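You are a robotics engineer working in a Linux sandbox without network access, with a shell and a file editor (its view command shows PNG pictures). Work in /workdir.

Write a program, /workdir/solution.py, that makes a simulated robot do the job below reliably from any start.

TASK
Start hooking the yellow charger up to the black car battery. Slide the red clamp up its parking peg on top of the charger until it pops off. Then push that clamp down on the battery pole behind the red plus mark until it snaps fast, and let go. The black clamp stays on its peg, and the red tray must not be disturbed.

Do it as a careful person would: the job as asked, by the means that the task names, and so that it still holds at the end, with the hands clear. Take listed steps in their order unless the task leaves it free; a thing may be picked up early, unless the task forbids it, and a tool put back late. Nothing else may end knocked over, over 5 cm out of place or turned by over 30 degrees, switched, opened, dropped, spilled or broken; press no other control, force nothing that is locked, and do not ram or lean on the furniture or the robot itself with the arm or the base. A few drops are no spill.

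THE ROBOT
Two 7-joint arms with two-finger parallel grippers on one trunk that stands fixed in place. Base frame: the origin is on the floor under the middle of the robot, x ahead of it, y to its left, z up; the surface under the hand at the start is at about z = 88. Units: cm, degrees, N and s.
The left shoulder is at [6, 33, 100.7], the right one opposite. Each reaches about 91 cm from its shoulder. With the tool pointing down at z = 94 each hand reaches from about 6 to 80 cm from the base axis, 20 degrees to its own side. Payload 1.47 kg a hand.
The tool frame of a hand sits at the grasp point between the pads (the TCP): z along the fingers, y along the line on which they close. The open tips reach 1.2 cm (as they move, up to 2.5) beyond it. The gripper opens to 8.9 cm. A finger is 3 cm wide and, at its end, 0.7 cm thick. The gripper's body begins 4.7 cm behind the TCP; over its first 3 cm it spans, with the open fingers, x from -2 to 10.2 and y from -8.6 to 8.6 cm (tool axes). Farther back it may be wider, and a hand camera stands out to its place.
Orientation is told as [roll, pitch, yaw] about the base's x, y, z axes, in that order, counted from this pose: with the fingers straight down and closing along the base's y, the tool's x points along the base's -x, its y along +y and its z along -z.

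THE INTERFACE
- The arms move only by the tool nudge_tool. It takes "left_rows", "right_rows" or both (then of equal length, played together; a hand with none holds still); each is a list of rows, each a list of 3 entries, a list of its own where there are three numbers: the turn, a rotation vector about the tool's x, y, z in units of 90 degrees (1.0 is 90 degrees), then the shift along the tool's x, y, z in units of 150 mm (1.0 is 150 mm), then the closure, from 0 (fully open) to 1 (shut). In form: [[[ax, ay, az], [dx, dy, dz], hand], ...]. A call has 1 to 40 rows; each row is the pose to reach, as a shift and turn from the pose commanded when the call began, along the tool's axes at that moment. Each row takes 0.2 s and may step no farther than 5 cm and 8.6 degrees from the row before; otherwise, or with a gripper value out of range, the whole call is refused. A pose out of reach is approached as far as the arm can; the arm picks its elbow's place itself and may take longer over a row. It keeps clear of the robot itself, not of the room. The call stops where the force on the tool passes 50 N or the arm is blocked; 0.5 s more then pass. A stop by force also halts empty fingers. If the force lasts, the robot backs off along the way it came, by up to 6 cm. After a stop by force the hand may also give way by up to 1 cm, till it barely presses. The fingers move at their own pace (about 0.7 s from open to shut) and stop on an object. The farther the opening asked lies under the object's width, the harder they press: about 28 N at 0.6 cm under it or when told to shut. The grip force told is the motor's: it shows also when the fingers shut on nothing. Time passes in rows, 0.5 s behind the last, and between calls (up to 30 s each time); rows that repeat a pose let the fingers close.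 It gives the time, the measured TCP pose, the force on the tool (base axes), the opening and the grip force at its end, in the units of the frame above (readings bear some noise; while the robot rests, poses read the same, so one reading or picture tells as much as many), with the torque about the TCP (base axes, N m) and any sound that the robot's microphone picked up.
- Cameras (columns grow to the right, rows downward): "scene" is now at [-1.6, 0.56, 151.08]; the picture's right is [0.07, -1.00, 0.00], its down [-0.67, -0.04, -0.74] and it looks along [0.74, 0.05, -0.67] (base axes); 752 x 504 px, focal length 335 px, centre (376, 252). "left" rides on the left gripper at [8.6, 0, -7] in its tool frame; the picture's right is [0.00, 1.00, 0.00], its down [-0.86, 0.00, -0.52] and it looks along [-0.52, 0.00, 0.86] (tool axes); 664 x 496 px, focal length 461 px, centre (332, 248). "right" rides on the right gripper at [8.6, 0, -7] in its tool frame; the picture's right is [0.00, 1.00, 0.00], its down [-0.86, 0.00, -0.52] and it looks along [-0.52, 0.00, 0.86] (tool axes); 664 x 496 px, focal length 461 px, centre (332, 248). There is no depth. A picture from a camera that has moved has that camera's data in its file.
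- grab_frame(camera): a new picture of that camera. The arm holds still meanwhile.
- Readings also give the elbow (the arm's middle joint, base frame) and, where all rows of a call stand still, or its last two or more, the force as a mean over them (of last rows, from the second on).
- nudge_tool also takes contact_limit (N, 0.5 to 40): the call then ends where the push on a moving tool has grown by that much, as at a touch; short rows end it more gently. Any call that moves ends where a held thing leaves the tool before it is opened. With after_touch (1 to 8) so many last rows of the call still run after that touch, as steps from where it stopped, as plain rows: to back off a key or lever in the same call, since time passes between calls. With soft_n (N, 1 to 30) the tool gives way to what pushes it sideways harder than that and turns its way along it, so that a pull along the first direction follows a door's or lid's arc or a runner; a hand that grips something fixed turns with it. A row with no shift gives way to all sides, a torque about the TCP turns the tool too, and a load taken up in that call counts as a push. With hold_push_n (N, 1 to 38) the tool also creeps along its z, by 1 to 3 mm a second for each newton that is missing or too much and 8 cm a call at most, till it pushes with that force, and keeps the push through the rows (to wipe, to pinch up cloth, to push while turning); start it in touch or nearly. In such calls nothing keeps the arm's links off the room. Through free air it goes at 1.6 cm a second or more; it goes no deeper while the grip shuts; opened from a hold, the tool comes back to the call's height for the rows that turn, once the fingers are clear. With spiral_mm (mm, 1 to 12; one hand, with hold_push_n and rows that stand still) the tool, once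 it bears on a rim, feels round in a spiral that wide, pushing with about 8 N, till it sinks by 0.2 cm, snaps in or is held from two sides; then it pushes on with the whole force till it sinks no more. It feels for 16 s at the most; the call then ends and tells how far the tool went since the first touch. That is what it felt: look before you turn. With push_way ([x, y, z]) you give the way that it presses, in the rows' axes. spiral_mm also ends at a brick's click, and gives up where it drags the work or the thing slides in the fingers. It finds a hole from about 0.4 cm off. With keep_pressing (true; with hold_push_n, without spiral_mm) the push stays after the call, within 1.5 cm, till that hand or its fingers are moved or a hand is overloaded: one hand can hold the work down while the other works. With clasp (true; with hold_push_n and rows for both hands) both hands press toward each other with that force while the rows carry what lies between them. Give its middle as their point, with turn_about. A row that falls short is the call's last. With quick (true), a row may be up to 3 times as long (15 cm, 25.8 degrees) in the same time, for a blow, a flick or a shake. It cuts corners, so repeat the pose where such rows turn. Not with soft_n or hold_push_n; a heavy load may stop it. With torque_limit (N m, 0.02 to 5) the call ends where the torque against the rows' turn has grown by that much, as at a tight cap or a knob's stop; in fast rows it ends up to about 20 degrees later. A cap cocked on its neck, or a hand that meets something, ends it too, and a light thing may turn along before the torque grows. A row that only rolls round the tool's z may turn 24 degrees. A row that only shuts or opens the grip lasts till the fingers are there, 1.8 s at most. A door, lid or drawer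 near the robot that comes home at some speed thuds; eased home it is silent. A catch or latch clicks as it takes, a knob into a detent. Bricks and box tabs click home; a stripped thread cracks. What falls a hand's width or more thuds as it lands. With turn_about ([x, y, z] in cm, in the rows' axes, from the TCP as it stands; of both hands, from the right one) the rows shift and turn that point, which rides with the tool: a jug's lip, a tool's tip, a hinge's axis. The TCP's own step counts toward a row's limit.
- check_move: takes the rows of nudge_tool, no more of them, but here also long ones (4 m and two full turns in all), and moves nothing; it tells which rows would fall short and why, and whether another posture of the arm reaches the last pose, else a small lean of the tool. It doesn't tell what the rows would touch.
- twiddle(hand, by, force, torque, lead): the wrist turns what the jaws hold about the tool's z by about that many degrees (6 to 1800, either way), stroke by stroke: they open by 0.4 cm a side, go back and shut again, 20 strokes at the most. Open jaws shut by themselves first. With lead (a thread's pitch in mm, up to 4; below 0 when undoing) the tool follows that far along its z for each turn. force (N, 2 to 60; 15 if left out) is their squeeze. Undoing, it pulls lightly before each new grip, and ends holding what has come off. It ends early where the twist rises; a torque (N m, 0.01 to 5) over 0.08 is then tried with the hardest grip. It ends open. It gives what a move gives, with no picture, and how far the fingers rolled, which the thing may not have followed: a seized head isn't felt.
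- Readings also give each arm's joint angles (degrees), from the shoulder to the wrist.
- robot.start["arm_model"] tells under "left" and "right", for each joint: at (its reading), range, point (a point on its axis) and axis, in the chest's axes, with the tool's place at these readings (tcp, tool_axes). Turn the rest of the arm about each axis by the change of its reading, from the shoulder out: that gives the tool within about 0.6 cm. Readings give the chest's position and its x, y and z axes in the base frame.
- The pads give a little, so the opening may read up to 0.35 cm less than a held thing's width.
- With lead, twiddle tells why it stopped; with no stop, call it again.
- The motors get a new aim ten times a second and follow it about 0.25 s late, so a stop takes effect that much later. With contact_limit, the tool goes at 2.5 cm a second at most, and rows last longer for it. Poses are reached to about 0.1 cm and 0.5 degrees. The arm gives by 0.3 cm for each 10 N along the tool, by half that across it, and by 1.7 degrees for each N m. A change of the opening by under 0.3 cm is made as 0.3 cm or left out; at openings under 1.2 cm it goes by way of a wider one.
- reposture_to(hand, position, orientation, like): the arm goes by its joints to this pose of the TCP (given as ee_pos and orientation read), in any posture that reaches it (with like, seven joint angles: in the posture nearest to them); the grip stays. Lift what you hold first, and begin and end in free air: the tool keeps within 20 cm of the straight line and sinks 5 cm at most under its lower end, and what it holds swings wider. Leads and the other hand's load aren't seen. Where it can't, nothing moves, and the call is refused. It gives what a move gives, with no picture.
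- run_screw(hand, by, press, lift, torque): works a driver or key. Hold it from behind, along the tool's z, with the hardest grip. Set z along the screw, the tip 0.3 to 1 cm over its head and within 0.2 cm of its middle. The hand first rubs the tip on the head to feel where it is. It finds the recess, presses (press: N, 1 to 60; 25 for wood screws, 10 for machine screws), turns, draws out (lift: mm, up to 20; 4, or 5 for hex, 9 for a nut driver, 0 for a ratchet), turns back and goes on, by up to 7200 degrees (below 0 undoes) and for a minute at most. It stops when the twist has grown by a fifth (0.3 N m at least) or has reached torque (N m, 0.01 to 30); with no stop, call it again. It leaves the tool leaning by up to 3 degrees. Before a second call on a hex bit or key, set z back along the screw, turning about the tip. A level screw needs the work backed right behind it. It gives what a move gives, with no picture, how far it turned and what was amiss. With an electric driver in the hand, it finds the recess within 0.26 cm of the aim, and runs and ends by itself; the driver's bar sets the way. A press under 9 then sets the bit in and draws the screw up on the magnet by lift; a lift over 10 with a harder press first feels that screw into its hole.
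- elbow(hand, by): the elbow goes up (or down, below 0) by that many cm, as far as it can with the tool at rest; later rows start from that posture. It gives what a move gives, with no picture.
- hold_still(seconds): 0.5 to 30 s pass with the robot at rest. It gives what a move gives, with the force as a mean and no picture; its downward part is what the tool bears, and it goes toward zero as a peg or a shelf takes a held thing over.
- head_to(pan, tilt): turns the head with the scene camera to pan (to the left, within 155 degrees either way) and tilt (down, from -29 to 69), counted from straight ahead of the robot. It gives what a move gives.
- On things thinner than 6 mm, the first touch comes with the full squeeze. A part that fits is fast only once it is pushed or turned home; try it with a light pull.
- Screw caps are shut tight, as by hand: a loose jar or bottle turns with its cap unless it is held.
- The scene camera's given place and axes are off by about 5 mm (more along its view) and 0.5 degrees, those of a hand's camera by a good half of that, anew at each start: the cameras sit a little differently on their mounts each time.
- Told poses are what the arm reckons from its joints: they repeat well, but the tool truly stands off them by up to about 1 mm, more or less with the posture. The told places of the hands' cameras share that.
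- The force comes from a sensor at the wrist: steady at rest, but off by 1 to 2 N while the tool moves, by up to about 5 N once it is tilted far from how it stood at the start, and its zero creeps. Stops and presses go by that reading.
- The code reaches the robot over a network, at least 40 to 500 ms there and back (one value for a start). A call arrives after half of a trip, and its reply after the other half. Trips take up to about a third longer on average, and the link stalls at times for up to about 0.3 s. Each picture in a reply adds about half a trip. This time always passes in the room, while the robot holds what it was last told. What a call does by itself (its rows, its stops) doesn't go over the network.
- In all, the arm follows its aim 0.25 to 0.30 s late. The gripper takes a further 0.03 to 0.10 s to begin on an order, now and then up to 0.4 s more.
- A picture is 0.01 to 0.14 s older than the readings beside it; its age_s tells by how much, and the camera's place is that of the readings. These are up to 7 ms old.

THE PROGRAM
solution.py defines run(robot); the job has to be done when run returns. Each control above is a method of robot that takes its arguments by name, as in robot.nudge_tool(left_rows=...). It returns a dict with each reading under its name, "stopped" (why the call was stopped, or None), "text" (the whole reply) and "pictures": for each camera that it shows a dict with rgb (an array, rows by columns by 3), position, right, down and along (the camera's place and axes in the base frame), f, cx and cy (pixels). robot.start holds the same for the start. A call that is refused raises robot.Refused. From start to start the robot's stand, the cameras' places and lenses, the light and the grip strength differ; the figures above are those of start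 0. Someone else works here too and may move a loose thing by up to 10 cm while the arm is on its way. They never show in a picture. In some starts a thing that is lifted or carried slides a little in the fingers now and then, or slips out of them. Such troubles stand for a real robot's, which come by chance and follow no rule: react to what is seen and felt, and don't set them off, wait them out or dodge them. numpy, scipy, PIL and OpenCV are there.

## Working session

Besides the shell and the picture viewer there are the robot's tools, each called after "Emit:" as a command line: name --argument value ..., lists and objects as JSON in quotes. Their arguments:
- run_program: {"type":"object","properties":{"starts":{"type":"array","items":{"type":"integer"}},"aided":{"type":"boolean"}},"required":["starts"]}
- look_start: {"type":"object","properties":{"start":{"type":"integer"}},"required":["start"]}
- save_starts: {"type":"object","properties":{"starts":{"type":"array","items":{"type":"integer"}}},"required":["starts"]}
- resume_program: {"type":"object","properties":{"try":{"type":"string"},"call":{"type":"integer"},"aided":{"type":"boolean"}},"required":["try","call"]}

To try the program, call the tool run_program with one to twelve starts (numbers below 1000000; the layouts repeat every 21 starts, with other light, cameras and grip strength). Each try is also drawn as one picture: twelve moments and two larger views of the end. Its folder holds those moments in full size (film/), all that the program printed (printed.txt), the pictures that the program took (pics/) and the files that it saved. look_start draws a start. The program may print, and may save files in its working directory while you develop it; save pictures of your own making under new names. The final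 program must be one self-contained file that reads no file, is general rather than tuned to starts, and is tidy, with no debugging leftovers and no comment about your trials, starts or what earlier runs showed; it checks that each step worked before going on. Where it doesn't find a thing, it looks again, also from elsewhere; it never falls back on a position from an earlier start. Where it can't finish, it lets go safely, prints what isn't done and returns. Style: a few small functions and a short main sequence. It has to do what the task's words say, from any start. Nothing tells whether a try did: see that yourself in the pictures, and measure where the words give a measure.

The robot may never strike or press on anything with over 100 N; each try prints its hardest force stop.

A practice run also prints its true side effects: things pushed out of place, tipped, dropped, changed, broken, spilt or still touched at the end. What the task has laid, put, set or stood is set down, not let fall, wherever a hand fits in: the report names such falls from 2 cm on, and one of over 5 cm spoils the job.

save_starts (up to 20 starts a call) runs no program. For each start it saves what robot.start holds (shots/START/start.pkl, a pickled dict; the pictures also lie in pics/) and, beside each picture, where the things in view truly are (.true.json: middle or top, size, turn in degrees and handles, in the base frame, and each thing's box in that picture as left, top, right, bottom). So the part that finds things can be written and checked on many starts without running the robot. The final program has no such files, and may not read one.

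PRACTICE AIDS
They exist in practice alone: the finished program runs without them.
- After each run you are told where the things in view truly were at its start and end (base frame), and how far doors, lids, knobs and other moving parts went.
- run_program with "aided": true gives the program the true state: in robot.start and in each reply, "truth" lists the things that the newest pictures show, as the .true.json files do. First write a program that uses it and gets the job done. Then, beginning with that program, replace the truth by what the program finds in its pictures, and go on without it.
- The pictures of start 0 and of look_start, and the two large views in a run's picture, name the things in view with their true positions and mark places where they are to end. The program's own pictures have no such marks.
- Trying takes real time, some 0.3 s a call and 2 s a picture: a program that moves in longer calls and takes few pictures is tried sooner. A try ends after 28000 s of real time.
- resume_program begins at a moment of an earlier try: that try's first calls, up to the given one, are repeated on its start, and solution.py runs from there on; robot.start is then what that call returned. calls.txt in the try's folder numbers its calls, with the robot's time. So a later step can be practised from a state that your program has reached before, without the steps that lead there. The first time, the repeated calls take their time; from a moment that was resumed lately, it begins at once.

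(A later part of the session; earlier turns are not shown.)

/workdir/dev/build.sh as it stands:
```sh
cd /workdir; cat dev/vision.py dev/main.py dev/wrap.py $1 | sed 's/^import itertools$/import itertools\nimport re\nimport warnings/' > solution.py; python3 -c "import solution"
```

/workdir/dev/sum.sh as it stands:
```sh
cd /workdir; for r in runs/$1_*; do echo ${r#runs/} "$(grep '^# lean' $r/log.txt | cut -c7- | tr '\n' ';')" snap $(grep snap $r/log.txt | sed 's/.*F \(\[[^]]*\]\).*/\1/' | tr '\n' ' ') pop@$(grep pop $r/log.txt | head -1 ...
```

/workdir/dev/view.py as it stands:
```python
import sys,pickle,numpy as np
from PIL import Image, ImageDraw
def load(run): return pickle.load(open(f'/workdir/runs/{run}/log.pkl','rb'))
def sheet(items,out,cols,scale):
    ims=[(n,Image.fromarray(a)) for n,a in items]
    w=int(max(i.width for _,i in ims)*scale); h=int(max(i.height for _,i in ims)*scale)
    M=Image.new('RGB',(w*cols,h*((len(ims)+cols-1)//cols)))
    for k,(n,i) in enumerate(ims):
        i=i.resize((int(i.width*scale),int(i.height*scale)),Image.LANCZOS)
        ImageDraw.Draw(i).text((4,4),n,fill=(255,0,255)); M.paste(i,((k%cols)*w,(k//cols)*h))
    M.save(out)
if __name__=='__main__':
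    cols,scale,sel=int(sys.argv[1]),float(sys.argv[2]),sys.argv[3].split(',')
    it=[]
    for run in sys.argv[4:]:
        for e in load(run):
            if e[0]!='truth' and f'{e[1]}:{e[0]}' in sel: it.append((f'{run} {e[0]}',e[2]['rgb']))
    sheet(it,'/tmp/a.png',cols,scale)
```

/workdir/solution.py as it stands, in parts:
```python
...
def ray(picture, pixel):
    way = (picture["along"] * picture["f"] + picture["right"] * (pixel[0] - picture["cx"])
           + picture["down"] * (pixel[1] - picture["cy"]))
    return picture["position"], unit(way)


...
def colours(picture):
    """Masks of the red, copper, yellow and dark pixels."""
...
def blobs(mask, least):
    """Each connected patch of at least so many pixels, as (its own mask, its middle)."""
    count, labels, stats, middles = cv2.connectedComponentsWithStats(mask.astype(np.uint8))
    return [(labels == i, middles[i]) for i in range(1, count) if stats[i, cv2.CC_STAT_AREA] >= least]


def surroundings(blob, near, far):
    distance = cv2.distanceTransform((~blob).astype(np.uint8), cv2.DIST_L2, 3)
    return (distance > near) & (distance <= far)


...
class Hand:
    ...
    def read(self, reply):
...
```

Emit:
run_program --starts '[9,11,19,20,23,25,26,27]' --aided true

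```text
start 9: the program ran to its end; ended at 198 s after 90 calls; force stops 0; side effects: none; picture: runs/042_start9/film.png
truly, at the start (base frame, cm): plus clamp peg middle [79.6, 12.0, 108.0], turned -90.0 degrees; battery plus pole middle [68.6, -21.0, 106.5], turned -90.0 degrees; minus clamp middle [79.6, 4.0, 113.3], turned -90.0 degrees; parts tray middle [42.6, 32.0, 89.5], turned -86.0 degrees
truly, at the end (base frame, cm): plus clamp peg middle [79.6, 12.0, 108.0], turned -90.0 degrees; battery plus pole middle [68.6, -21.0, 106.5], turned -90.0 degrees; minus clamp middle [79.6, 4.0, 113.3], turned -90.0 degrees; parts tray middle [42.6, 32.0, 89.5], turned -86.0 degrees; plus lead middle [67.9, -18.5, 109.4]; plus clamp middle [68.6, -21.0, 111.8], turned -115.0 degrees; minus lead middle [82.1, -8.1, 112.9]; charger mode switch middle [68.0, 24.0, 97.5], turned to 0.0 degrees (shut 0.0, open 120.0)
truly, parts that move: charger mode switch turns from 0 (shut) to 120 (open) degrees: 0 at the start, 0 to 0 on the way, 0 at the end; load test key slides from 0 (shut) to 4 (open) mm: -0 at the start, -0 to -0 on the way, -0 at the end; ignition key slides from 0 (shut) to 4 (open) mm: -0 at the start, -0 to -0 on the way, -0 at the end; chamber air valve turns from 0 (shut) to 90 (open) degrees: -0 at the start, -0 to -0 on the way, -0 at the end; spark chamber hood turns from 0 (shut) to 88 (open) degrees: -0 at the start, -0 to -0 on the way, -0 at the end
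The red clamp is fast on the plus pole.

start 11: the program ran to its end; ended at 108 s after 52 calls; force stops 0; side effects: booster plus lead is still touched; picture: runs/042_start11/film.png
truly, at the start (base frame, cm): plus clamp peg middle [79.6, 17.0, 108.0], turned -90.0 degrees; battery plus pole middle [68.6, -16.0, 106.5], turned -90.0 degrees; minus clamp middle [79.6, 9.0, 113.3], turned -90.0 degrees; parts tray middle [42.6, 37.0, 89.5], turned -86.0 degrees
truly, at the end (base frame, cm): plus clamp peg middle [79.6, 17.0, 108.0], turned -90.0 degrees; battery plus pole middle [68.6, -16.0, 106.5], turned -90.0 degrees; minus clamp middle [79.6, 9.0, 113.3], turned -90.0 degrees; parts tray middle [42.6, 37.0, 89.5], turned -86.0 degrees; plus clamp middle [55.1, 24.1, 120.5], turned -53.0 degrees; plus lead middle [63.2, 8.8, 117.4]; minus lead middle [82.1, -3.1, 112.9]
truly, parts that move: charger mode switch turns from 0 (shut) to 120 (open) degrees: 0 at the start, 0 to 0 on the way, 0 at the end; load test key slides from 0 (shut) to 4 (open) mm: -0 at the start, -0 to -0 on the way, -0 at the end; ignition key slides from 0 (shut) to 4 (open) mm: -0 at the start, -0 to -0 on the way, -0 at the end; spark chamber hood turns from 0 (shut) to 88 (open) degrees: -0 at the start, -0 to -0 on the way, -0 at the end; chamber air valve turns from 0 (shut) to 90 (open) degrees: -0 at the start, -0 to -0 on the way, -0 at the end
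Not done: the red clamp or the plus mark was not found

start 19: the program ran to its end; ended at 150 s after 80 calls; force stops 0; side effects: none; picture: runs/042_start19/film.png
truly, at the start (base frame, cm): plus clamp peg middle [79.6, 17.0, 108.0], turned -90.0 degrees; battery plus pole middle [68.6, -16.0, 106.5], turned -90.0 degrees; minus clamp middle [79.6, 9.0, 113.3], turned -90.0 degrees; parts tray middle [42.6, 37.0, 89.5], turned -86.0 degrees
truly, at the end (base frame, cm): plus clamp peg middle [79.6, 17.0, 108.0], turned -90.0 degrees; battery plus pole middle [68.6, -16.0, 106.5], turned -90.0 degrees; minus clamp middle [79.6, 9.0, 113.3], turned -90.0 degrees; parts tray middle [42.6, 37.0, 89.5], turned -86.0 degrees; plus lead middle [67.9, -13.8, 109.3]; plus clamp middle [68.6, -16.0, 111.8], turned -110.0 degrees; minus lead middle [82.1, -3.1, 112.9]; charger mode switch middle [68.0, 29.0, 97.5], turned to 0.0 degrees (shut 0.0, open 120.0)
truly, parts that move: charger mode switch turns from 0 (shut) to 120 (open) degrees: 0 at the start, 0 to 0 on the way, 0 at the end; load test key slides from 0 (shut) to 4 (open) mm: -0 at the start, -0 to -0 on the way, -0 at the end; ignition key slides from 0 (shut) to 4 (open) mm: -0 at the start, -0 to -0 on the way, -0 at the end; chamber air valve turns from 0 (shut) to 90 (open) degrees: -0 at the start, -0 to -0 on the way, -0 at the end; spark chamber hood turns from 0 (shut) to 88 (open) degrees: -0 at the start, -0 to -0 on the way, -0 at the end
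The red clamp is fast on the plus pole.

start 20: the program ran to its end; ended at 226 s after 102 calls; force stops 0; side effects: none; picture: runs/042_start20/film.png
truly, at the start (base frame, cm): plus clamp peg middle [79.6, 17.0, 108.0], turned -90.0 degrees; battery plus pole middle [68.6, -16.0, 106.5], turned -90.0 degrees; minus clamp middle [79.6, 9.0, 113.3], turned -90.0 degrees; parts tray middle [42.6, 37.0, 89.5], turned -86.0 degrees
truly, at the end (base frame, cm): plus clamp peg middle [79.6, 17.0, 108.0], turned -90.0 degrees; battery plus pole middle [68.6, -16.0, 106.5], turned -90.0 degrees; minus clamp middle [79.6, 9.0, 113.3], turned -90.0 degrees; parts tray middle [42.6, 37.0, 89.5], turned -86.0 degrees; plus lead middle [67.0, -13.0, 109.3]; plus clamp middle [68.6, -16.0, 111.8], turned -115.0 degrees; minus lead middle [82.1, -3.1, 112.9]; load test key middle [67.7, 11.0, 94.2], slid to -0.0 (shut 0.0, open 0.4); charger mode switch middle [68.0, 29.0, 97.5], turned to 0.0 degrees (shut 0.0, open 120.0)
truly, parts that move: charger mode switch turns from 0 (shut) to 120 (open) degrees: 0 at the start, 0 to 0 on the way, 0 at the end; load test key slides from 0 (shut) to 4 (open) mm: -0 at the start, -0 to -0 on the way, -0 at the end; ignition key slides from 0 (shut) to 4 (open) mm: -0 at the start, -0 to -0 on the way, -0 at the end; spark chamber hood turns from 0 (shut) to 88 (open) degrees: -0 at the start, -0 to -0 on the way, -0 at the end; chamber air valve turns from 0 (shut) to 90 (open) degrees: -0 at the start, -0 to -0 on the way, -0 at the end
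The red clamp is fast on the plus pole.

start 23: the program ran to its end; ended at 272 s after 133 calls; force stops 0; side effects: none; picture: runs/042_start23/film.png
truly, at the start (base frame, cm): plus clamp peg middle [79.6, 17.0, 108.0], turned -90.0 degrees; battery plus pole middle [68.6, -16.0, 106.5], turned -90.0 degrees; minus clamp middle [79.6, 9.0, 113.3], turned -90.0 degrees; parts tray middle [42.6, 37.0, 89.5], turned -86.0 degrees
truly, at the end (base frame, cm): plus clamp peg middle [79.6, 17.0, 108.0], turned -90.0 degrees; battery plus pole middle [68.6, -16.0, 106.5], turned -90.0 degrees; minus clamp middle [79.6, 9.0, 113.3], turned -90.0 degrees; parts tray middle [42.6, 37.0, 89.5], turned -86.0 degrees; plus lead middle [68.0, -13.3, 108.8]; plus clamp middle [68.6, -16.0, 111.8], turned -115.0 degrees; minus lead middle [82.1, -3.1, 112.9]; load test key middle [67.7, 11.0, 94.2], slid to -0.0 (shut 0.0, open 0.4); charger mode switch middle [68.0, 29.0, 97.5], turned to 0.0 degrees (shut 0.0, open 120.0)
truly, parts that move: charger mode switch turns from 0 (shut) to 120 (open) degrees: 0 at the start, 0 to 0 on the way, 0 at the end; load test key slides from 0 (shut) to 4 (open) mm: -0 at the start, -0 to -0 on the way, -0 at the end; ignition key slides from 0 (shut) to 4 (open) mm: -0 at the start, -0 to -0 on the way, -0 at the end; spark chamber hood turns from 0 (shut) to 88 (open) degrees: -0 at the start, -0 to -0 on the way, -0 at the end; chamber air valve turns from 0 (shut) to 90 (open) degrees: -0 at the start, -0 to -0 on the way, -0 at the end
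The red clamp is fast on the plus pole.

start 25: the program ran to its end; ended at 200 s after 91 calls; force stops 0; side effects: none; picture: runs/042_start25/film.png
truly, at the start (base frame, cm): plus clamp peg middle [84.6, 17.0, 108.0], turned -90.0 degrees; battery plus pole middle [73.6, -16.0, 106.5], turned -90.0 degrees; minus clamp middle [84.6, 9.0, 113.3], turned -90.0 degrees; parts tray middle [47.6, 37.0, 89.5], turned -86.0 degrees
truly, at the end (base frame, cm): plus clamp peg middle [84.6, 17.0, 108.0], turned -90.0 degrees; battery plus pole middle [73.6, -16.0, 106.5], turned -90.0 degrees; minus clamp middle [84.6, 9.0, 113.3], turned -90.0 degrees; parts tray middle [47.6, 37.0, 89.5], turned -86.0 degrees; plus lead middle [72.9, -13.5, 109.4]; plus clamp middle [73.6, -16.0, 111.8], turned -115.0 degrees; minus lead middle [87.1, -3.1, 112.9]; load test key middle [72.7, 11.0, 94.2], slid to -0.0 (shut 0.0, open 0.4); charger mode switch middle [73.0, 29.0, 97.5], turned to 0.0 degrees (shut 0.0, open 120.0); spray can middle [85.9, -37.3, 157.7], turned -86.0 degrees; spray can middle [85.3, -28.4, 157.7], turned -90.0 degrees
truly, parts that move: charger mode switch turns from 0 (shut) to 120 (open) degrees: 0 at the start, 0 to 0 on the way, 0 at the end; load test key slides from 0 (shut) to 4 (open) mm: -0 at the start, -0 to -0 on the way, -0 at the end; ignition key slides from 0 (shut) to 4 (open) mm: -0 at the start, -0 to -0 on the way, -0 at the end; spark chamber hood turns from 0 (shut) to 88 (open) degrees: -0 at the start, -0 to -0 on the way, -0 at the end
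The red clamp is fast on the plus pole.

start 26: the program ran to its end; ended at 183 s after 88 calls; force stops 0; side effects: none; picture: runs/042_start26/film.png
truly, at the start (base frame, cm): plus clamp peg middle [79.6, 17.0, 108.0], turned -90.0 degrees; battery plus pole middle [68.6, -16.0, 106.5], turned -90.0 degrees; minus clamp middle [79.6, 9.0, 113.3], turned -90.0 degrees; parts tray middle [42.6, 37.0, 89.5], turned -86.0 degrees
truly, at the end (base frame, cm): plus clamp peg middle [79.6, 17.0, 108.0], turned -90.0 degrees; battery plus pole middle [68.6, -16.0, 106.5], turned -90.0 degrees; minus clamp middle [79.6, 9.0, 113.3], turned -90.0 degrees; parts tray middle [42.6, 37.0, 89.5], turned -86.0 degrees; plus lead middle [67.9, -13.4, 109.7]; plus clamp middle [68.6, -16.0, 111.8], turned -115.0 degrees; minus lead middle [82.1, -3.1, 112.9]; load test key middle [67.7, 11.0, 94.2], slid to -0.0 (shut 0.0, open 0.4); charger mode switch middle [68.0, 29.0, 97.5], turned to 0.0 degrees (shut 0.0, open 120.0); spray can middle [80.9, -37.3, 157.7], turned -86.0 degrees; spray can middle [80.9, -45.6, 157.7], turned -93.0 degrees; spray can middle [80.3, -28.4, 157.7], turned -90.0 degrees
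truly, parts that move: charger mode switch turns from 0 (shut) to 120 (open) degrees: 0 at the start, 0 to 0 on the way, 0 at the end; load test key slides from 0 (shut) to 4 (open) mm: -0 at the start, -0 to -0 on the way, -0 at the end; ignition key slides from 0 (shut) to 4 (open) mm: -0 at the start, -0 to -0 on the way, -0 at the end; chamber air valve turns from 0 (shut) to 90 (open) degrees: -0 at the start, -0 to -0 on the way, -0 at the end; spark chamber hood turns from 0 (shut) to 88 (open) degrees: -0 at the start, -0 to -0 on the way, -0 at the end
The red clamp is fast on the plus pole.

start 27: the program ran to its end; ended at 164 s after 79 calls; force stops 0; side effects: none; picture: runs/042_start27/film.png
truly, at the start (base frame, cm): battery plus pole middle [68.6, -21.0, 106.5], turned -90.0 degrees; minus clamp middle [79.6, 4.0, 113.3], turned -90.0 degrees; parts tray middle [42.6, 32.0, 89.5], turned -86.0 degrees; chamber air valve middle [59.0, 60.4, 101.8], turned to -0.0 degrees (shut 0.0, open 90.0)
truly, at the end (base frame, cm): plus clamp peg middle [79.6, 12.0, 108.0], turned -90.0 degrees; battery plus pole middle [68.6, -21.0, 106.5], turned -90.0 degrees; minus clamp middle [79.6, 4.0, 113.3], turned -90.0 degrees; parts tray middle [42.6, 32.0, 89.5], turned -86.0 degrees; plus lead middle [67.8, -18.6, 109.3]; plus clamp middle [68.6, -21.0, 111.8], turned -115.0 degrees; minus lead middle [82.1, -8.1, 112.9]; charger mode switch middle [68.0, 24.0, 97.5], turned to 0.0 degrees (shut 0.0, open 120.0); spray can middle [80.9, -42.3, 157.7], turned -86.0 degrees; spray can middle [80.9, -50.6, 157.7], turned -93.0 degrees; spray can middle [80.3, -33.4, 157.7], turned -90.0 degrees
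truly, parts that move: chamber air valve turns from 0 (shut) to 90 (open) degrees: -0 at the start, -0 to -0 on the way, -0 at the end; charger mode switch turns from 0 (shut) to 120 (open) degrees: 0 at the start, 0 to 0 on the way, 0 at the end; load test key slides from 0 (shut) to 4 (open) mm: -0 at the start, -0 to -0 on the way, -0 at the end; ignition key slides from 0 (shut) to 4 (open) mm: -0 at the start, -0 to -0 on the way, -0 at the end; spark chamber hood turns from 0 (shut) to 88 (open) degrees: -0 at the start, -0 to -0 on the way, -0 at the end
The red clamp is fast on the plus pole.
```

```bash
cd /workdir && grep -l leant runs/042*/log.txt; grep -h REFUSED runs/042*/log.txt; sh dev/sum.sh 042; for s in 11 23 20; do echo == $s; grep '^#' runs/042_start$s/log.txt; done; cut -c1-230 runs/042_start11/log.txt | sed -n 22,70p
```

```text
042_start11  snap pop@118.33 rel 
042_start19  0.23 [-4.38 -0.   -0.33] 0.0; snap [3.3, -2.3, 18.0] pop@117.78 rel [-1.3, 3.0, 2.7] stands 0.41 [ 0.38 -0.    0.06]
042_start20  0.31 [-5.12  0.   -0.3 ] 0.0; snap [0.7, -3.9, 26.5] pop@117.69 rel [-5.4, 2.4, -2.1] stands 0.4 [0.38 0.   0.  ]
042_start23  0.18 [-4.55  0.   -0.42] -2.5; 0.19 [-4.56  0.   -0.23] 0.0; 0.29 [-3.97  0.   -0.23] 1.75; 0.28 [-3.89 -0.   -0.2 ] 1.5; 0.27 [-3.83 -0.   -0.12] 2.5; 0.28 [-3.9  0.  -0.3] 0.0; snap [-2.1, 0.9, 18.2] pop@118.22 rel [-2.2, 2.0, 3.4] stands 0.39 [ 0.4  -0.    0.04]
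042_start25  0.33 [-4.48 -0.   -0.21] 0.0; snap [3.9, -3.3, 24.3] pop@118.73 rel [-1.7, 2.6, 1.7] stands 0.35 [0.36 0.   0.04]
042_start26  0.28 [-8.96  0.    0.6 ] 7.25; 0.32 [-9.   -0.   -0.67] 0.0; snap [3.7, -3.6, 17.9] pop@118.74 rel [-1.1, 2.3, 0.9] stands 0.39 [0.5  0.   0.02]
042_start27  0.31 [-4.5   0.   -0.23] 0.0; snap [-1.2, 1.4, 1.0] pop@118.47 rel [-1.2, 1.4, 1.0] stands 0.4 [0.36 0.   0.04]
042_start9  0.33 [-4.58  0.   -0.29] 0.0; snap [2.8, -4.0, 26.2] pop@118.32 rel [-3.9, 2.4, 2.5] stands 0.4 [0.34 0.   0.  ]
== 11
# squint -0.12 -0.14
# collar [ 79.62  17.2  109.52] mark [ 64.76 -18.88 105.67] pole [ 68.77 -16.14 107.24] squint -0.14 displaced [-0.4   0.19  0.18]
# dropped 0.73 0.2 0.61
== 23
# squint -0.18 -0.21
# collar [ 79.78  17.24 109.18] mark [ 64.79 -18.82 105.3 ] pole [ 68.34 -15.96 107.16] squint -0.21 displaced [ 0.15 -0.07  0.06]
# dropped 2.46 0.2 0.0
# squint -0.18 -0.19
# collar [ 75.03  22.6  106.91] mark [ 64.82 -18.81 105.26] pole [ 68.37 -15.96 107.13] squint -0.19 displaced [ 0.13 -0.06  0.1 ]
# lean 0.18 [-4.55  0.   -0.42] -2.5
# lean 0.19 [-4.56  0.   -0.23] 0.0
# touch [ 0.73  0.   -0.05]
# lean 0.29 [-3.97  0.   -0.23] 1.75
# touch [ 1.03  0.04 -0.07]
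# lean 0.28 [-3.89 -0.   -0.2 ] 1.5
# touch [ 0.31 -0.09 -0.06]
# lean 0.27 [-3.83 -0.   -0.12] 2.5
# lean 0.28 [-3.9  0.  -0.3] 0.0
# touch [ 0.49 -0.02 -0.13]
# stands 0.39 [ 0.4  -0.    0.04]
== 20
# squint -0.07 -0.11
# collar [ 79.95  17.12 108.68] mark [ 65.04 -19.05 104.76] pole [ 68.64 -16.06 106.59] squint -0.11 displaced [-0.04  0.02  0.4 ]
# dropped 0.74 0.66 0.55
# squint -0.07 -0.04
# collar [ 81.57  21.05 106.84] mark [ 65.04 -19.05 104.77] pole [ 68.61 -15.99 106.65] squint -0.04 displaced [ 0.04 -0.02  0.4 ]
# lean 0.31 [-5.12  0.   -0.3 ] 0.0
# touch [ 0.27 -0.02  0.02]
# stands 0.4 [0.38 0.   0.  ]
28 set_aside l 63.9 [81.59, 24.16, 124.56] F [-0.6, 0.8, -1.0] w 0.61 [-0.1, 10.0, 0.1] T [-0.07, 0.13, -0.17] q [46, 32, -46, 78, 74, -1, -51] 
29 set_aside l 67.4 [81.63, 24.22, 120.69] F [-0.8, 1.0, 1.2] w 0.61 [0.0, 10.0, 0.1] T [-0.07, 0.14, -0.17] q [38, 31, -32, 73, 103, -6, -85] ["stopped in row 13 (left hand): the force on the tool changed by as much as was asked;
30 set_aside l 68.7 [81.66, 24.11, 121.42] F [-0.8, 0.8, -0.9] w 0.61 [-0.1, 10.0, 0.1] T [-0.07, 0.13, -0.17] q [37, 30, -30, 75, 92, -7, -75] 
31 set_aside l 71.2 [81.65, 24.19, 121.41] F [-0.7, 1.1, -0.4] w 8.9 [0.0, 9.9, 0.0] T [-0.08, 0.13, -0.17] q [37, 30, -30, 74, 94, -7, -77] 
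32 set_aside l 73.3 [81.58, 21.71, 121.41] F [-0.5, 1.5, -0.4] w 8.9 [0.0, 9.9, 0.0] T [-0.1, 0.14, -0.2] q [43, 32, -35, 76, 82, -8, -61] 
33 set_aside l 82.6 [61.63, 21.66, 121.46] F [-0.4, 0.8, -0.7] w 8.9 [0.1, 10.0, 0.1] T [-0.07, 0.11, -0.11] q [24, -7, 5, 125, 62, -32, -52] 
35 survey r 85.7 [50.0, -26.0, 123.96] F [0.5, -1.8, -1.9] w 8.9 [15.0, -0.1, 0.2] T [0.07, -0.29, 0.28] q [-20, -48, 24, 143, 128, 21, -110] 
37 survey l 88.5 [54.05, 21.94, 124.02] F [0.2, 0.4, -0.4] w 8.9 [-11.8, -0.1, 0.3] T [-0.03, 0.2, -0.07] q [13, -25, 1, 150, 5, -34, -4] 
39 survey l 90.8 [54.06, -3.09, 121.98] F [-0.3, 0.9, -0.2] w 8.9 [-31.8, -0.0, -0.0] T [-0.03, 0.2, 0.0] q [29, -1, 13, 130, 17, -40, -12] 
41 survey l 93.6 [54.02, 4.0, 122.04] F [-0.5, 1.5, 0.0] w 8.9 [-0.1, -0.1, 0.2] T [-0.07, 0.22, -0.19] q [37, 7, 20, 114, 69, -64, -54] 
43 survey r 95.8 [51.98, -36.02, 122.01] F [0.6, -1.6, -2.0] w 8.9 [24.9, 0.2, -0.1] T [0.12, -0.28, 0.24] q [-22, -36, 2, 143, 106, 47, -112] 
45 survey l 99.3 [54.13, 33.82, 127.67] F [1.7, -1.7, -3.5] w 8.9 [-10.0, 0.1, 0.4] T [0.16, 0.21, -0.01] q [28, -35, -30, 146, -18, -23, 0] 
47 survey r 101.8 [51.99, -40.06, 123.98] F [0.4, -2.2, -1.3] w 8.9 [-10.1, -0.2, 0.0] T [-0.02, -0.21, 0.31] q [-44, -45, 33, 137, 141, 14, -119] 
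49 survey l 103.9 [47.97, 13.9, 129.96] F [0.6, 0.8, -1.5] w 8.9 [-29.5, -0.0, 0.4] T [0.05, 0.2, -0.01] q [34, -37, -12, 147, -14, -20, 5] 
51 survey l 107.5 [51.97, 24.01, 129.99] F [-0.3, 1.2, -0.7] w 8.9 [19.8, -0.0, 0.2] T [-0.09, 0.18, -0.21] q [31, -10, 11, 118, 82, -62, -70] 
```

View /workdir/runs/042_start11/film.png

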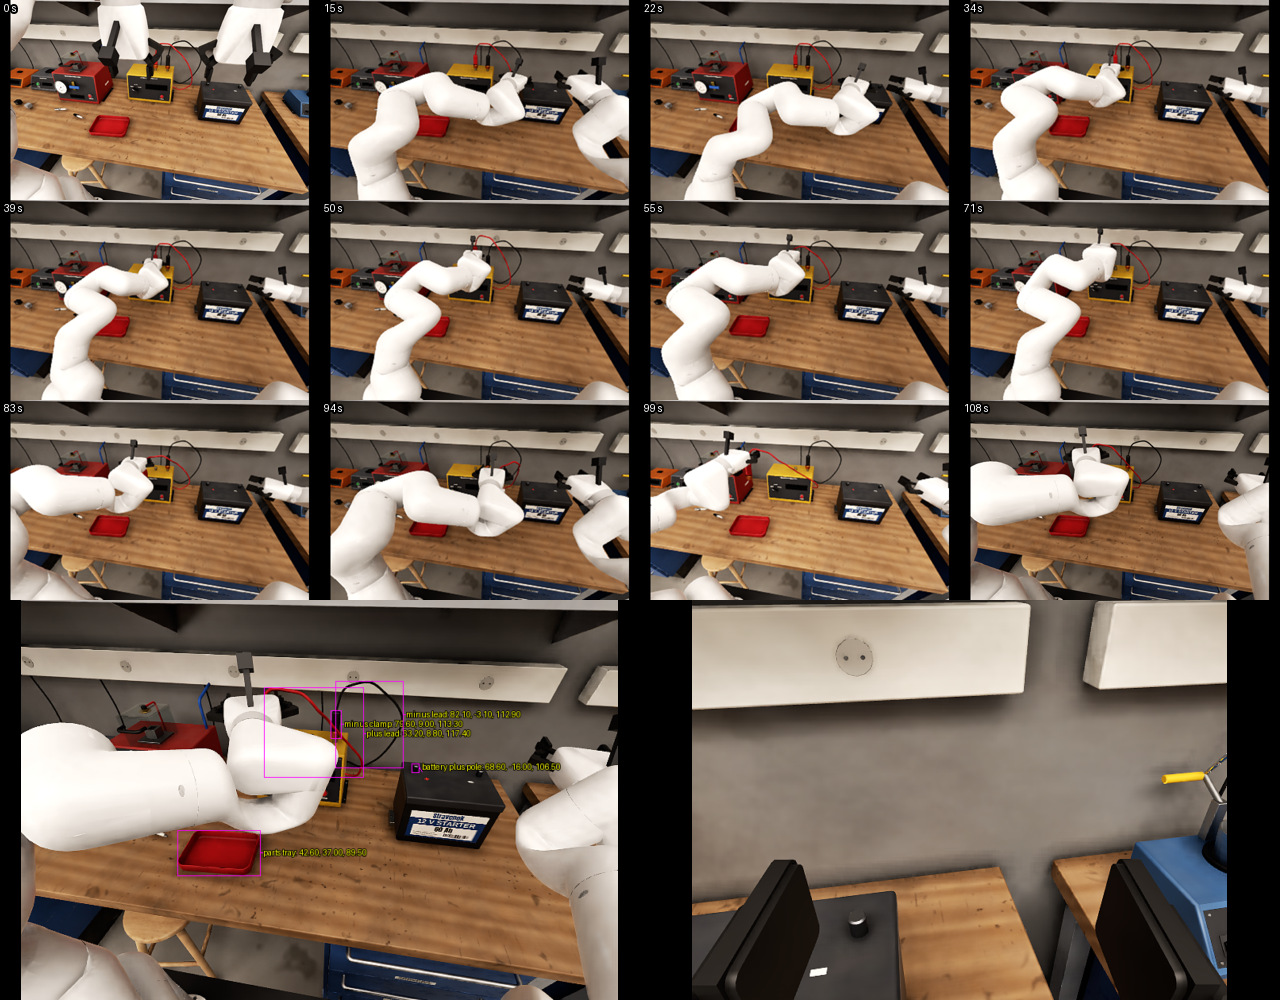

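```bash
cd /workdir && cut -c1-250 runs/042_start23/log.txt | sed -n '/^# lean/,$p' | cut -c1-250; python3 dev/view.py 4 0.7 right:straighten,left:set_aside 042_start23 042_start11
```

```text
# lean 0.18 [-4.55  0.   -0.42] -2.5
66 straighten l 152.3 [68.59, -16.06, 115.75] F [0.4, 0.0, 0.3] w 2.91 [-25.0, 7.9, 0.1] T [0.09, 0.1, -0.12] q [68, 41, -33, 79, 48, -17, -22] 
# lean 0.19 [-4.56  0.   -0.23] 0.0
68 push_on_pole l 156.0 [68.55, -16.05, 113.68] F [0.7, 0.4, 0.7] w 2.91 [-25.0, 7.9, 0.2] T [0.1, 0.1, -0.13] q [65, 41, -28, 81, 45, -21, -21] 
69 push_on_pole l 157.9 [68.55, -16.07, 112.79] F [-0.3, -0.8, 3.3] w 2.91 [-25.1, 7.8, -0.1] T [0.03, 0.12, -0.11] q [64, 41, -26, 81, 43, -23, -20] 
70 push_on_pole l 160.5 [68.53, -16.04, 112.42] F [0.1, -0.7, 4.1] w 2.91 [-25.1, 7.5, -0.3] T [0.08, 0.16, -0.08] q [63, 42, -24, 82, 42, -24, -20] ["stopped in row 8 (left hand): the force on the tool changed by as much as was asked; the commanded 
# touch [ 0.73  0.   -0.05]
71 press_home l 161.9 [68.53, -15.99, 112.33] F [0.5, -0.5, 6.4] w 2.91 [-25.1, 7.5, -0.1] T [0.06, 0.14, -0.13] q [63, 42, -24, 82, 42, -24, -20] 
72 press_home l 163.4 [68.62, -15.81, 112.24] F [0.1, -0.1, 9.5] w 2.91 [-24.9, 7.2, -0.5] T [-0.01, 0.25, -0.23] q [62, 42, -24, 82, 41, -24, -19] 
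73 press_home l 164.8 [68.68, -15.86, 112.11] F [2.1, 2.0, 11.7] w 2.83 [-25.0, 7.4, -0.1] T [0.15, 0.15, -0.12] q [62, 42, -24, 82, 41, -24, -19] 
74 press_home l 166.2 [68.61, -15.94, 112.05] F [2.8, 2.5, 13.7] w 2.76 [-25.0, 7.1, -0.1] T [0.13, 0.06, -0.15] q [62, 42, -24, 82, 41, -25, -19] 
75 press_home l 168.2 [68.56, -15.99, 111.92] F [4.4, 2.3, 15.9] w 2.65 [-25.2, 7.3, -0.3] T [0.14, 0.01, -0.14] q [62, 42, -23, 82, 41, -25, -19] 
76 press_home l 169.7 [68.51, -16.11, 111.91] F [5.0, 0.4, 19.6] w 2.6 [-25.3, 6.9, -0.5] T [0.11, 0.01, -0.11] q [62, 42, -23, 82, 40, -25, -18] 
77 press_home l 171.1 [68.5, -16.21, 111.86] F [6.0, -1.8, 22.5] w 2.6 [-25.0, 7.5, -0.7] T [0.03, -0.03, -0.09] q [63, 42, -24, 81, 42, -24, -19] 
78 press_home l 172.6 [68.43, -16.18, 111.87] F [5.8, -3.1, 26.4] w 2.6 [-25.3, 7.1, -0.6] T [-0.05, 0.01, -0.12] q [62, 42, -23, 82, 40, -25, -18] 
79 press_home l 174.0 [68.42, -16.14, 111.86] F [5.0, -4.8, 29.6] w 2.6 [-25.1, 7.0, -0.5] T [-0.14, -0.01, -0.12] q [62, 42, -23, 82, 41, -25, -19] 
80 press_home l 175.4 [68.51, -16.09, 111.85] F [4.3, -5.0, 33.0] w 2.6 [-25.0, 7.1, -0.4] T [-0.16, 0.07, -0.11] q [62, 42, -23, 82, 41, -25, -19] 
81 press_home l 178.2 [68.46, -15.95, 111.93] F [0.0, -0.7, 4.6] w 2.6 [-25.2, 6.4, -0.7] T [0.08, 0.14, -0.08] q [61, 42, -22, 83, 39, -27, -18] ['stopped in row 7 (left hand): the arm was blocked; the commanded pose is now the measured one']
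82 push_on_pole l 180.0 [68.53, -16.02, 115.77] F [0.6, 0.1, 0.2] w 2.6 [-25.3, 6.5, -0.6] T [0.09, 0.1, -0.15] q [65, 40, -28, 79, 45, -20, -21] 
# lean 0.29 [-3.97  0.   -0.23] 1.75
84 push_on_pole l 183.8 [68.45, -16.27, 113.12] F [0.4, -0.1, 0.8] w 2.6 [-25.3, 6.5, -0.6] T [0.1, 0.12, -0.11] q [63, 42, -24, 81, 42, -24, -19] 
85 push_on_pole l 185.6 [68.41, -16.36, 112.25] F [-0.4, -0.6, 3.8] w 2.6 [-25.3, 6.5, -0.8] T [0.07, 0.18, -0.15] q [62, 42, -23, 81, 41, -25, -18] 
86 push_on_pole l 187.6 [68.37, -16.34, 112.13] F [-0.1, -0.3, 4.3] w 2.6 [-25.3, 6.1, -0.8] T [0.09, 0.15, -0.11] q [62, 42, -23, 82, 40, -26, -18] ["stopped in row 6 (left hand): the force on the tool changed by as much as was asked; the commanded 
# touch [ 1.03  0.04 -0.07]
87 press_home l 189.1 [68.35, -16.31, 111.94] F [0.1, -0.7, 6.3] w 2.6 [-25.2, 6.3, -0.6] T [0.09, 0.16, -0.13] q [62, 42, -23, 82, 40, -26, -18] 
88 press_home l 190.7 [68.44, -16.27, 111.93] F [1.6, -1.2, 9.5] w 2.55 [-25.3, 6.0, -1.1] T [0.09, 0.14, -0.14] q [61, 42, -22, 82, 40, -27, -17] 
89 press_home l 192.1 [68.31, -16.36, 111.27] F [-1.0, 1.2, 7.4] w 2.55 [-25.2, 6.3, -0.8] T [0.2, 0.17, -0.14] q [61, 43, -22, 82, 40, -27, -18] 
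90 press_home l 193.5 [68.29, -16.36, 111.27] F [-2.4, 0.5, 10.7] w 2.55 [-25.6, 5.9, -0.9] T [0.24, 0.24, -0.09] q [60, 42, -21, 83, 38, -28, -17] 
91 press_home l 195.0 [68.31, -16.36, 111.28] F [-3.0, 0.6, 14.7] w 2.55 [-25.2, 5.9, -1.0] T [0.28, 0.27, -0.1] q [61, 43, -22, 82, 39, -28, -17] 
92 press_home l 196.4 [68.32, -16.37, 111.27] F [-3.2, 0.1, 18.2] w 2.55 [-25.2, 6.0, -0.8] T [0.25, 0.3, -0.08] q [61, 43, -22, 82, 39, -27, -17] 
93 press_home l 197.9 [68.31, -16.36, 111.27] F [-4.8, 0.2, 22.0] w 2.55 [-25.2, 5.8, -0.9] T [0.33, 0.38, -0.04] q [61, 43, -21, 82, 39, -28, -17] 
94 press_home l 199.3 [68.3, -16.36, 111.28] F [-6.5, -0.4, 24.7] w 2.55 [-25.7, 5.5, -0.9] T [0.33, 0.44, 0.01] q [60, 42, -20, 83, 37, -28, -16] 
95 press_home l 200.8 [68.34, -16.38, 111.26] F [-3.8, -2.0, 28.7] w 2.55 [-25.3, 5.8, -0.9] T [0.33, 0.35, -0.14] q [61, 43, -21, 82, 39, -28, -17] 
96 press_home l 202.2 [68.36, -16.38, 111.26] F [-3.6, -2.9, 32.3] w 2.55 [-25.5, 6.1, -1.0] T [0.34, 0.36, -0.07] q [61, 43, -21, 82, 39, -27, -17] 
97 press_home l 204.9 [68.34, -16.37, 111.24] F [-1.1, -0.3, 4.7] w 2.55 [-25.5, 5.1, -1.0] T [0.14, 0.18, -0.11] q [60, 43, -20, 82, 37, -29, -16] ['stopped in row 7 (left hand): the arm was blocked; the commanded pose is now the measured one']
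98 push_on_pole l 206.8 [68.38, -16.4, 115.15] F [0.4, 0.1, 0.3] w 2.55 [-25.5, 5.0, -1.0] T [0.1, 0.09, -0.14] q [63, 41, -25, 80, 42, -24, -20] 
# lean 0.28 [-3.89 -0.   -0.2 ] 1.5
100 push_on_pole l 210.5 [68.68, -15.77, 113.01] F [0.5, 0.1, 0.6] w 2.55 [-25.5, 5.0, -1.1] T [0.09, 0.12, -0.15] q [60, 41, -21, 82, 37, -27, -17] 
101 push_on_pole l 212.3 [68.72, -15.75, 112.05] F [0.2, -0.1, 1.3] w 2.55 [-25.4, 5.0, -1.1] T [0.1, 0.14, -0.15] q [59, 42, -20, 83, 36, -29, -16] 
102 push_on_pole l 214.8 [68.66, -15.67, 111.33] F [0.6, 0.0, 1.2] w 2.55 [-25.4, 5.0, -1.0] T [0.1, 0.08, -0.13] q [58, 42, -19, 83, 35, -30, -15] ["stopped in row 9 (left hand): the force on the tool changed by as much as was asked; the commanded p
# touch [ 0.31 -0.09 -0.06]
103 press_home l 216.3 [68.7, -15.71, 111.39] F [1.0, 0.0, 4.8] w 2.55 [-25.5, 4.7, -1.1] T [0.12, 0.1, -0.18] q [58, 42, -19, 83, 35, -30, -15] 
104 press_home l 217.7 [68.7, -15.69, 111.23] F [1.6, -1.0, 6.8] w 2.55 [-25.6, 4.9, -1.2] T [0.09, 0.07, -0.12] q [58, 42, -19, 83, 35, -30, -15] 
105 press_home l 219.2 [68.68, -15.69, 111.23] F [1.9, -1.8, 11.3] w 2.55 [-25.4, 4.7, -1.0] T [0.1, 0.12, -0.1] q [58, 42, -19, 83, 35, -30, -15] 
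106 press_home l 220.6 [68.6, -15.66, 111.24] F [1.9, -1.9, 14.9] w 2.55 [-25.5, 4.5, -1.1] T [0.11, 0.13, -0.09] q [58, 42, -18, 84, 35, -31, -15] 
107 press_home l 222.1 [68.62, -15.66, 111.24] F [2.0, -2.3, 18.3] w 2.55 [-25.4, 4.7, -1.1] T [0.11, 0.15, -0.1] q [58, 42, -19, 83, 35, -30, -15] 
108 press_home l 223.5 [68.62, -15.66, 111.24] F [0.7, -2.4, 21.8] w 2.55 [-25.4, 4.7, -1.2] T [0.13, 0.23, -0.07] q [58, 42, -18, 83, 35, -30, -15] 
109 press_home l 224.9 [68.63, -15.67, 111.24] F [0.7, -2.4, 25.0] w 2.55 [-25.5, 4.9, -1.1] T [0.12, 0.22, -0.12] q [58, 42, -19, 83, 35, -30, -15] 
110 press_home l 226.4 [68.62, -15.66, 111.24] F [0.7, -2.4, 28.7] w 2.55 [-25.0, 4.7, -0.9] T [0.16, 0.27, -0.12] q [59, 42, -19, 83, 36, -30, -16] 
111 press_home l 229.1 [68.57, -15.65, 111.25] F [-0.2, 0.3, 3.2] w 2.55 [-25.6, 3.9, -1.0] T [0.12, 0.14, -0.15] q [57, 42, -18, 84, 34, -32, -14] ['stopped in row 7 (left hand): the arm was blocked; the commanded pose is now the measured one']
112 push_on_pole l 230.9 [68.66, -15.69, 115.16] F [0.7, 0.1, 0.2] w 2.55 [-25.6, 3.8, -1.0] T [0.09, 0.1, -0.16] q [60, 40, -22, 81, 38, -27, -18] 
# lean 0.27 [-3.83 -0.   -0.12] 2.5
114 straighten l 234.3 [68.63, -16.06, 114.98] F [0.5, 0.3, 0.2] w 2.55 [-25.6, 6.5, -1.2] T [0.08, 0.09, -0.17] q [63, 40, -25, 80, 43, -22, -20] 
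# lean 0.28 [-3.9  0.  -0.3] 0.0
116 push_on_pole l 237.9 [68.98, -16.2, 113.05] F [0.4, 0.0, 0.5] w 2.55 [-25.6, 6.5, -1.2] T [0.09, 0.11, -0.12] q [61, 42, -23, 80, 40, -24, -19] 
117 push_on_pole l 239.7 [68.86, -16.25, 111.97] F [0.4, -0.2, 1.1] w 2.55 [-25.7, 6.5, -1.2] T [0.1, 0.12, -0.13] q [60, 42, -21, 81, 39, -26, -18] 
118 push_on_pole l 241.6 [68.8, -16.14, 111.52] F [-0.8, 1.1, 1.5] w 2.55 [-25.6, 6.6, -1.2] T [0.17, 0.2, -0.12] q [60, 42, -21, 82, 38, -26, -17] ["stopped in row 5 (left hand): the force on the tool changed by as much as was asked; the commanded p
# touch [ 0.49 -0.02 -0.13]
119 press_home l 243.0 [68.82, -16.13, 111.38] F [-2.9, 2.3, 3.4] w 2.55 [-25.6, 6.4, -1.2] T [0.18, 0.2, -0.15] q [59, 42, -20, 82, 38, -27, -17] 
120 press_home l 244.5 [68.79, -16.12, 111.37] F [-1.7, 1.9, 7.3] w 2.55 [-25.6, 6.0, -1.1] T [0.19, 0.12, -0.14] q [59, 42, -20, 82, 38, -27, -17] 
121 press_home l 245.9 [68.79, -16.12, 111.36] F [-1.3, 1.2, 10.9] w 2.55 [-25.7, 6.1, -1.2] T [0.2, 0.14, -0.1] q [59, 42, -20, 82, 38, -27, -17] 
122 press_home l 247.3 [68.81, -16.12, 111.34] F [-1.9, 2.1, 14.1] w 2.55 [-25.6, 6.4, -1.3] T [0.21, 0.19, -0.13] q [60, 42, -20, 82, 38, -27, -17] 
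123 press_home l 248.8 [68.82, -16.1, 111.31] F [-1.7, 2.0, 16.8] w 2.55 [-25.5, 6.5, -1.5] T [0.21, 0.26, -0.15] q [60, 42, -20, 82, 39, -27, -17] 
124 press_home l 250.2 [68.71, -16.1, 111.24] F [-2.1, 0.9, 18.2] w 2.55 [-25.3, 6.0, -0.5] T [0.31, -0.63, -0.08] q [60, 43, -21, 82, 38, -28, -17] ['heard: snap']
125 press_home l 251.8 [68.73, -16.1, 111.24] F [-2.6, 3.3, 11.2] w 2.6 [-25.5, 6.7, -0.6] T [0.43, -0.62, -0.24] q [60, 42, -21, 82, 38, -27, -17] 
126 press_home l 253.3 [68.74, -16.1, 111.25] F [-1.8, 1.6, 7.6] w 2.6 [-25.6, 7.1, -0.7] T [0.62, -0.55, -0.14] q [60, 42, -21, 82, 39, -26, -18] 
127 press_home l 254.5 [68.74, -16.1, 111.25] F [-2.2, 2.0, 3.4] w 2.6 [-25.8, 7.3, -0.8] T [0.73, -0.64, -0.14] q [60, 42, -21, 82, 39, -26, -18] 
128 let_go l 257.2 [68.74, -16.1, 111.26] F [0.4, -0.2, 1.3] w 5.15 [-25.6, 7.3, -0.6] T [0.12, 0.17, -0.12] q [60, 42, -21, 82, 39, -26, -18] 
129 let_go l 259.8 [63.87, -13.98, 111.1] F [0.4, -0.4, 0.9] w 5.15 [-25.3, 10.7, -1.9] T [0.1, 0.11, -0.09] q [66, 32, -22, 96, 43, -28, -21] 
130 let_go l 263.1 [65.8, -4.97, 115.07] F [0.5, -0.6, 1.0] w 5.15 [-25.2, 10.7, -1.9] T [0.11, 0.13, -0.08] q [52, 18, -15, 109, 25, -27, -13] 
131 let_go l 269.1 [54.97, 0.15, 118.11] F [0.4, -0.4, 0.9] w 5.15 [-25.3, 10.7, -1.9] T [0.1, 0.12, -0.09] q [61, -4, -13, 129, 44, -32, -34] 
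# stands 0.39 [ 0.4  -0.    0.04]
133 hook_up r 271.8 [56.58, -41.19, 122.18] F [0.1, 0.1, -0.1] w 8.89 [64.9, 0.2, -0.1] T [0.09, -0.01, -0.04] q [-30, 6, -9, 103, 85, 104, -110] 
```

View /tmp/a.png

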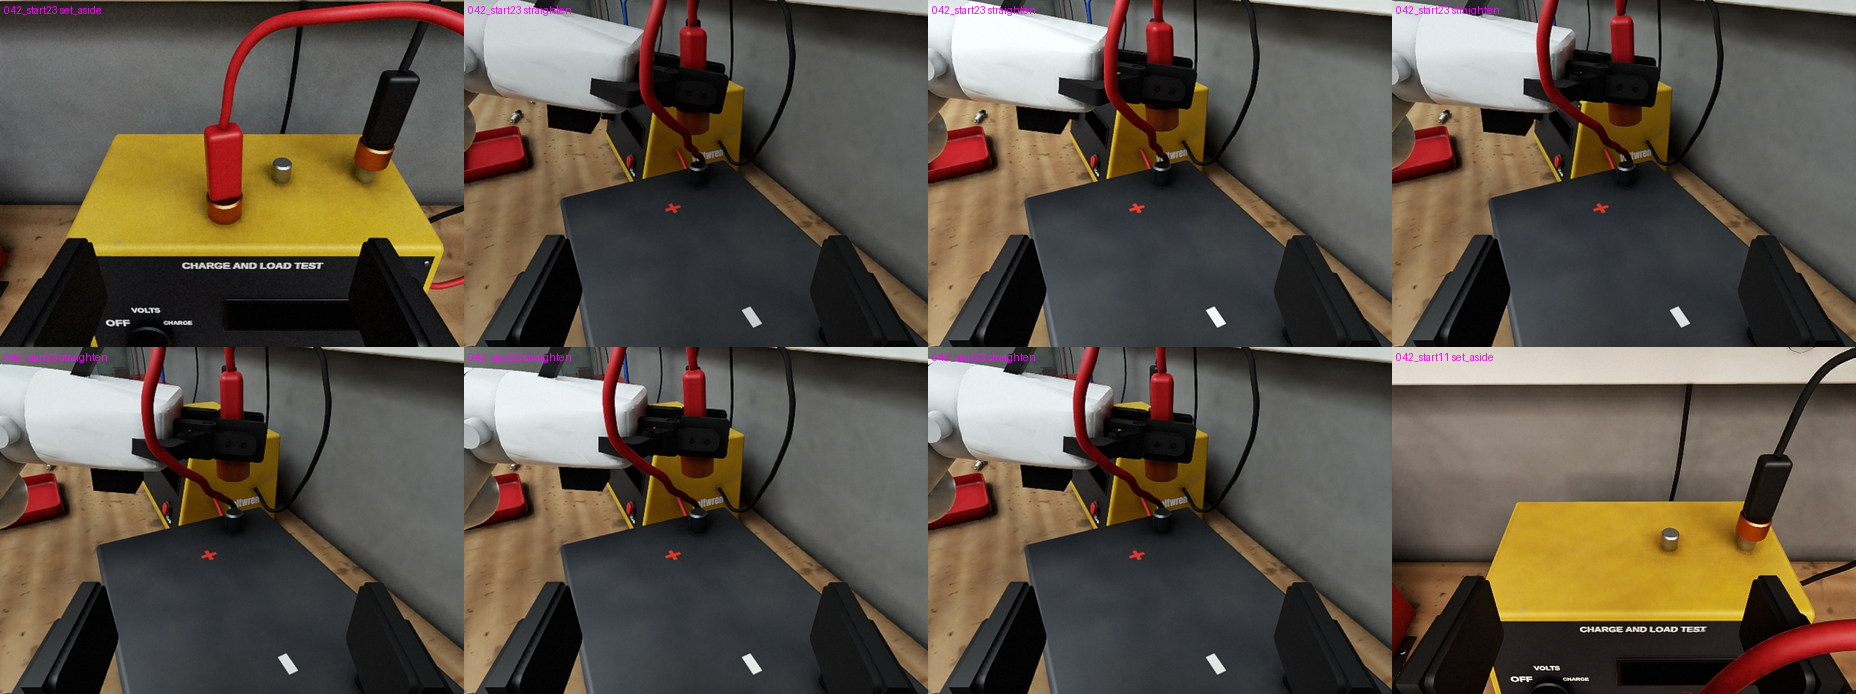

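```bash
cd /workdir && sh dev/build.sh && cat > dev/t9.py <<'E'
import sys,glob,pickle,re; sys.path.insert(0,'.')
import numpy as np, cv2
from solution import *
from multiprocessing import Pool
def job(d):
    out=[]
    try: L=pickle.load(open(d+'/log.pkl','rb')); T=open(d+'/log.txt').read()
    except Exception: return out
    m=re.search(r'# collar \[([^\]]*)\]',T)
    if not m: return out
    c=np.array(m.group(1).split(),float); black=c+[0,-8,0]
    seen_carry=False
    for k,e in enumerate(L):
        if e[0] not in ('survey','set_aside'): continue
        p=e[2]; masks=colours(p)
        hsv = cv2.cvtColor(cv2.GaussianBlur(p["rgb"], (0, 0), 0.8), cv2.COLOR_RGB2HSV).astype(float)
        hue=(hsv[..., 0] * 2 + 180) % 360 - 180
        copper = cv2.morphologyEx(masks["copper"].astype(np.uint8), cv2.MORPH_OPEN, np.ones((5, 5), np.uint8))
        op=lambda m:cv2.morphologyEx(m.astype(np.uint8), cv2.MORPH_OPEN, np.ones((9, 9), np.uint8)) > 0
        red = op(masks["red"]); deep=op(masks['red']&(hue<5))
        for blob,mid in blobs(copper,80):
            eye,way=ray(p,mid); size=np.sqrt(blob.sum())
            dist=lambda q:np.linalg.norm(np.cross(q-eye,way))
            lab='red' if dist(c)<1.5 else 'black' if dist(black)<1.5 else 'other'
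            a=surroundings(blob,0,0.7*size); b=surroundings(blob,0,2*size)
            out.append((d[5:],k,e[0],lab,size,red[a].sum()/size**2,deep[a].sum()/size**2,red[b].sum()/size**2,deep[b].sum()/size**2,np.median(hue[blob]),np.median(hue[a&red]) if (a&red).any() else 99))
    return out
if __name__=='__main__':
    ds=sorted(glob.glob('runs/01[568]_*')+glob.glob('runs/024_*')+glob.glob('runs/03[34589]_*')+glob.glob('runs/042_*'))
    with Pool(2) as P: R=sum(P.map(job,ds),[])
    pickle.dump(R,open('/tmp/t9.pkl','wb'))
    np.set_printoptions(precision=2,suppress=True,linewidth=200)
    for lab in ('red','black','other'):
        A=np.array([r[4:] for r in R if r[3]==lab]); print(lab,len(A)); print(np.percentile(A,[0,2,10,50,90,98,100],axis=0))
    for r in R:
        if (r[3]=='black' and r[5]>0.05) or (r[3]=='red' and (r[6]<0.3)): print(r[:4],np.array(r[4:]))
E
python3 dev/t9.py
```

```text
red 180
[[17.52  0.34  0.28  0.34  0.28 18.   -2.  ]
 [18.88  0.58  0.53  2.08  2.02 18.   -2.  ]
 [19.57  0.62  0.57  2.19  2.13 18.    0.  ]
 [22.24  0.66  0.61  2.44  2.29 20.    0.  ]
 [24.25  0.72  0.67  2.55  2.48 20.    2.  ]
 [25.75  0.75  0.71  2.62  2.55 20.    2.  ]
 [26.93  0.84  0.76  2.64  2.57 22.    2.  ]]
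black 381
[[17.97  0.    0.    0.    0.   18.    0.  ]
 [19.2   0.    0.    0.    0.   18.   99.  ]
 [20.02  0.    0.    0.    0.   18.   99.  ]
 [22.91  0.    0.    0.    0.   20.   99.  ]
 [34.55  0.    0.    0.    0.   20.   99.  ]
 [39.74  0.    0.    0.13  0.1  20.   99.  ]
 [47.28  0.54  0.49  4.94  4.84 22.   99.  ]]
other 134
[[ 9.    0.    0.    0.    0.   12.   -2.  ]
 [ 9.31  0.    0.    0.    0.   15.32  0.  ]
 [10.78  0.    0.    0.    0.   18.    0.  ]
 [23.    0.69  0.61  2.47  2.33 20.    2.  ]
 [32.67  0.87  0.74  2.73  2.58 25.7  99.  ]
 [36.88  1.62  0.95  8.27  5.96 26.   99.  ]
 [40.85  2.89  1.48 11.25  9.   26.   99.  ]]
('038_start13', 11, 'survey', 'red') [21.56  0.34  0.28  0.34  0.28 20.    0.  ]
('042_start11', 18, 'survey', 'black') [27.15  0.54  0.49  4.94  4.84 20.    0.  ]
```

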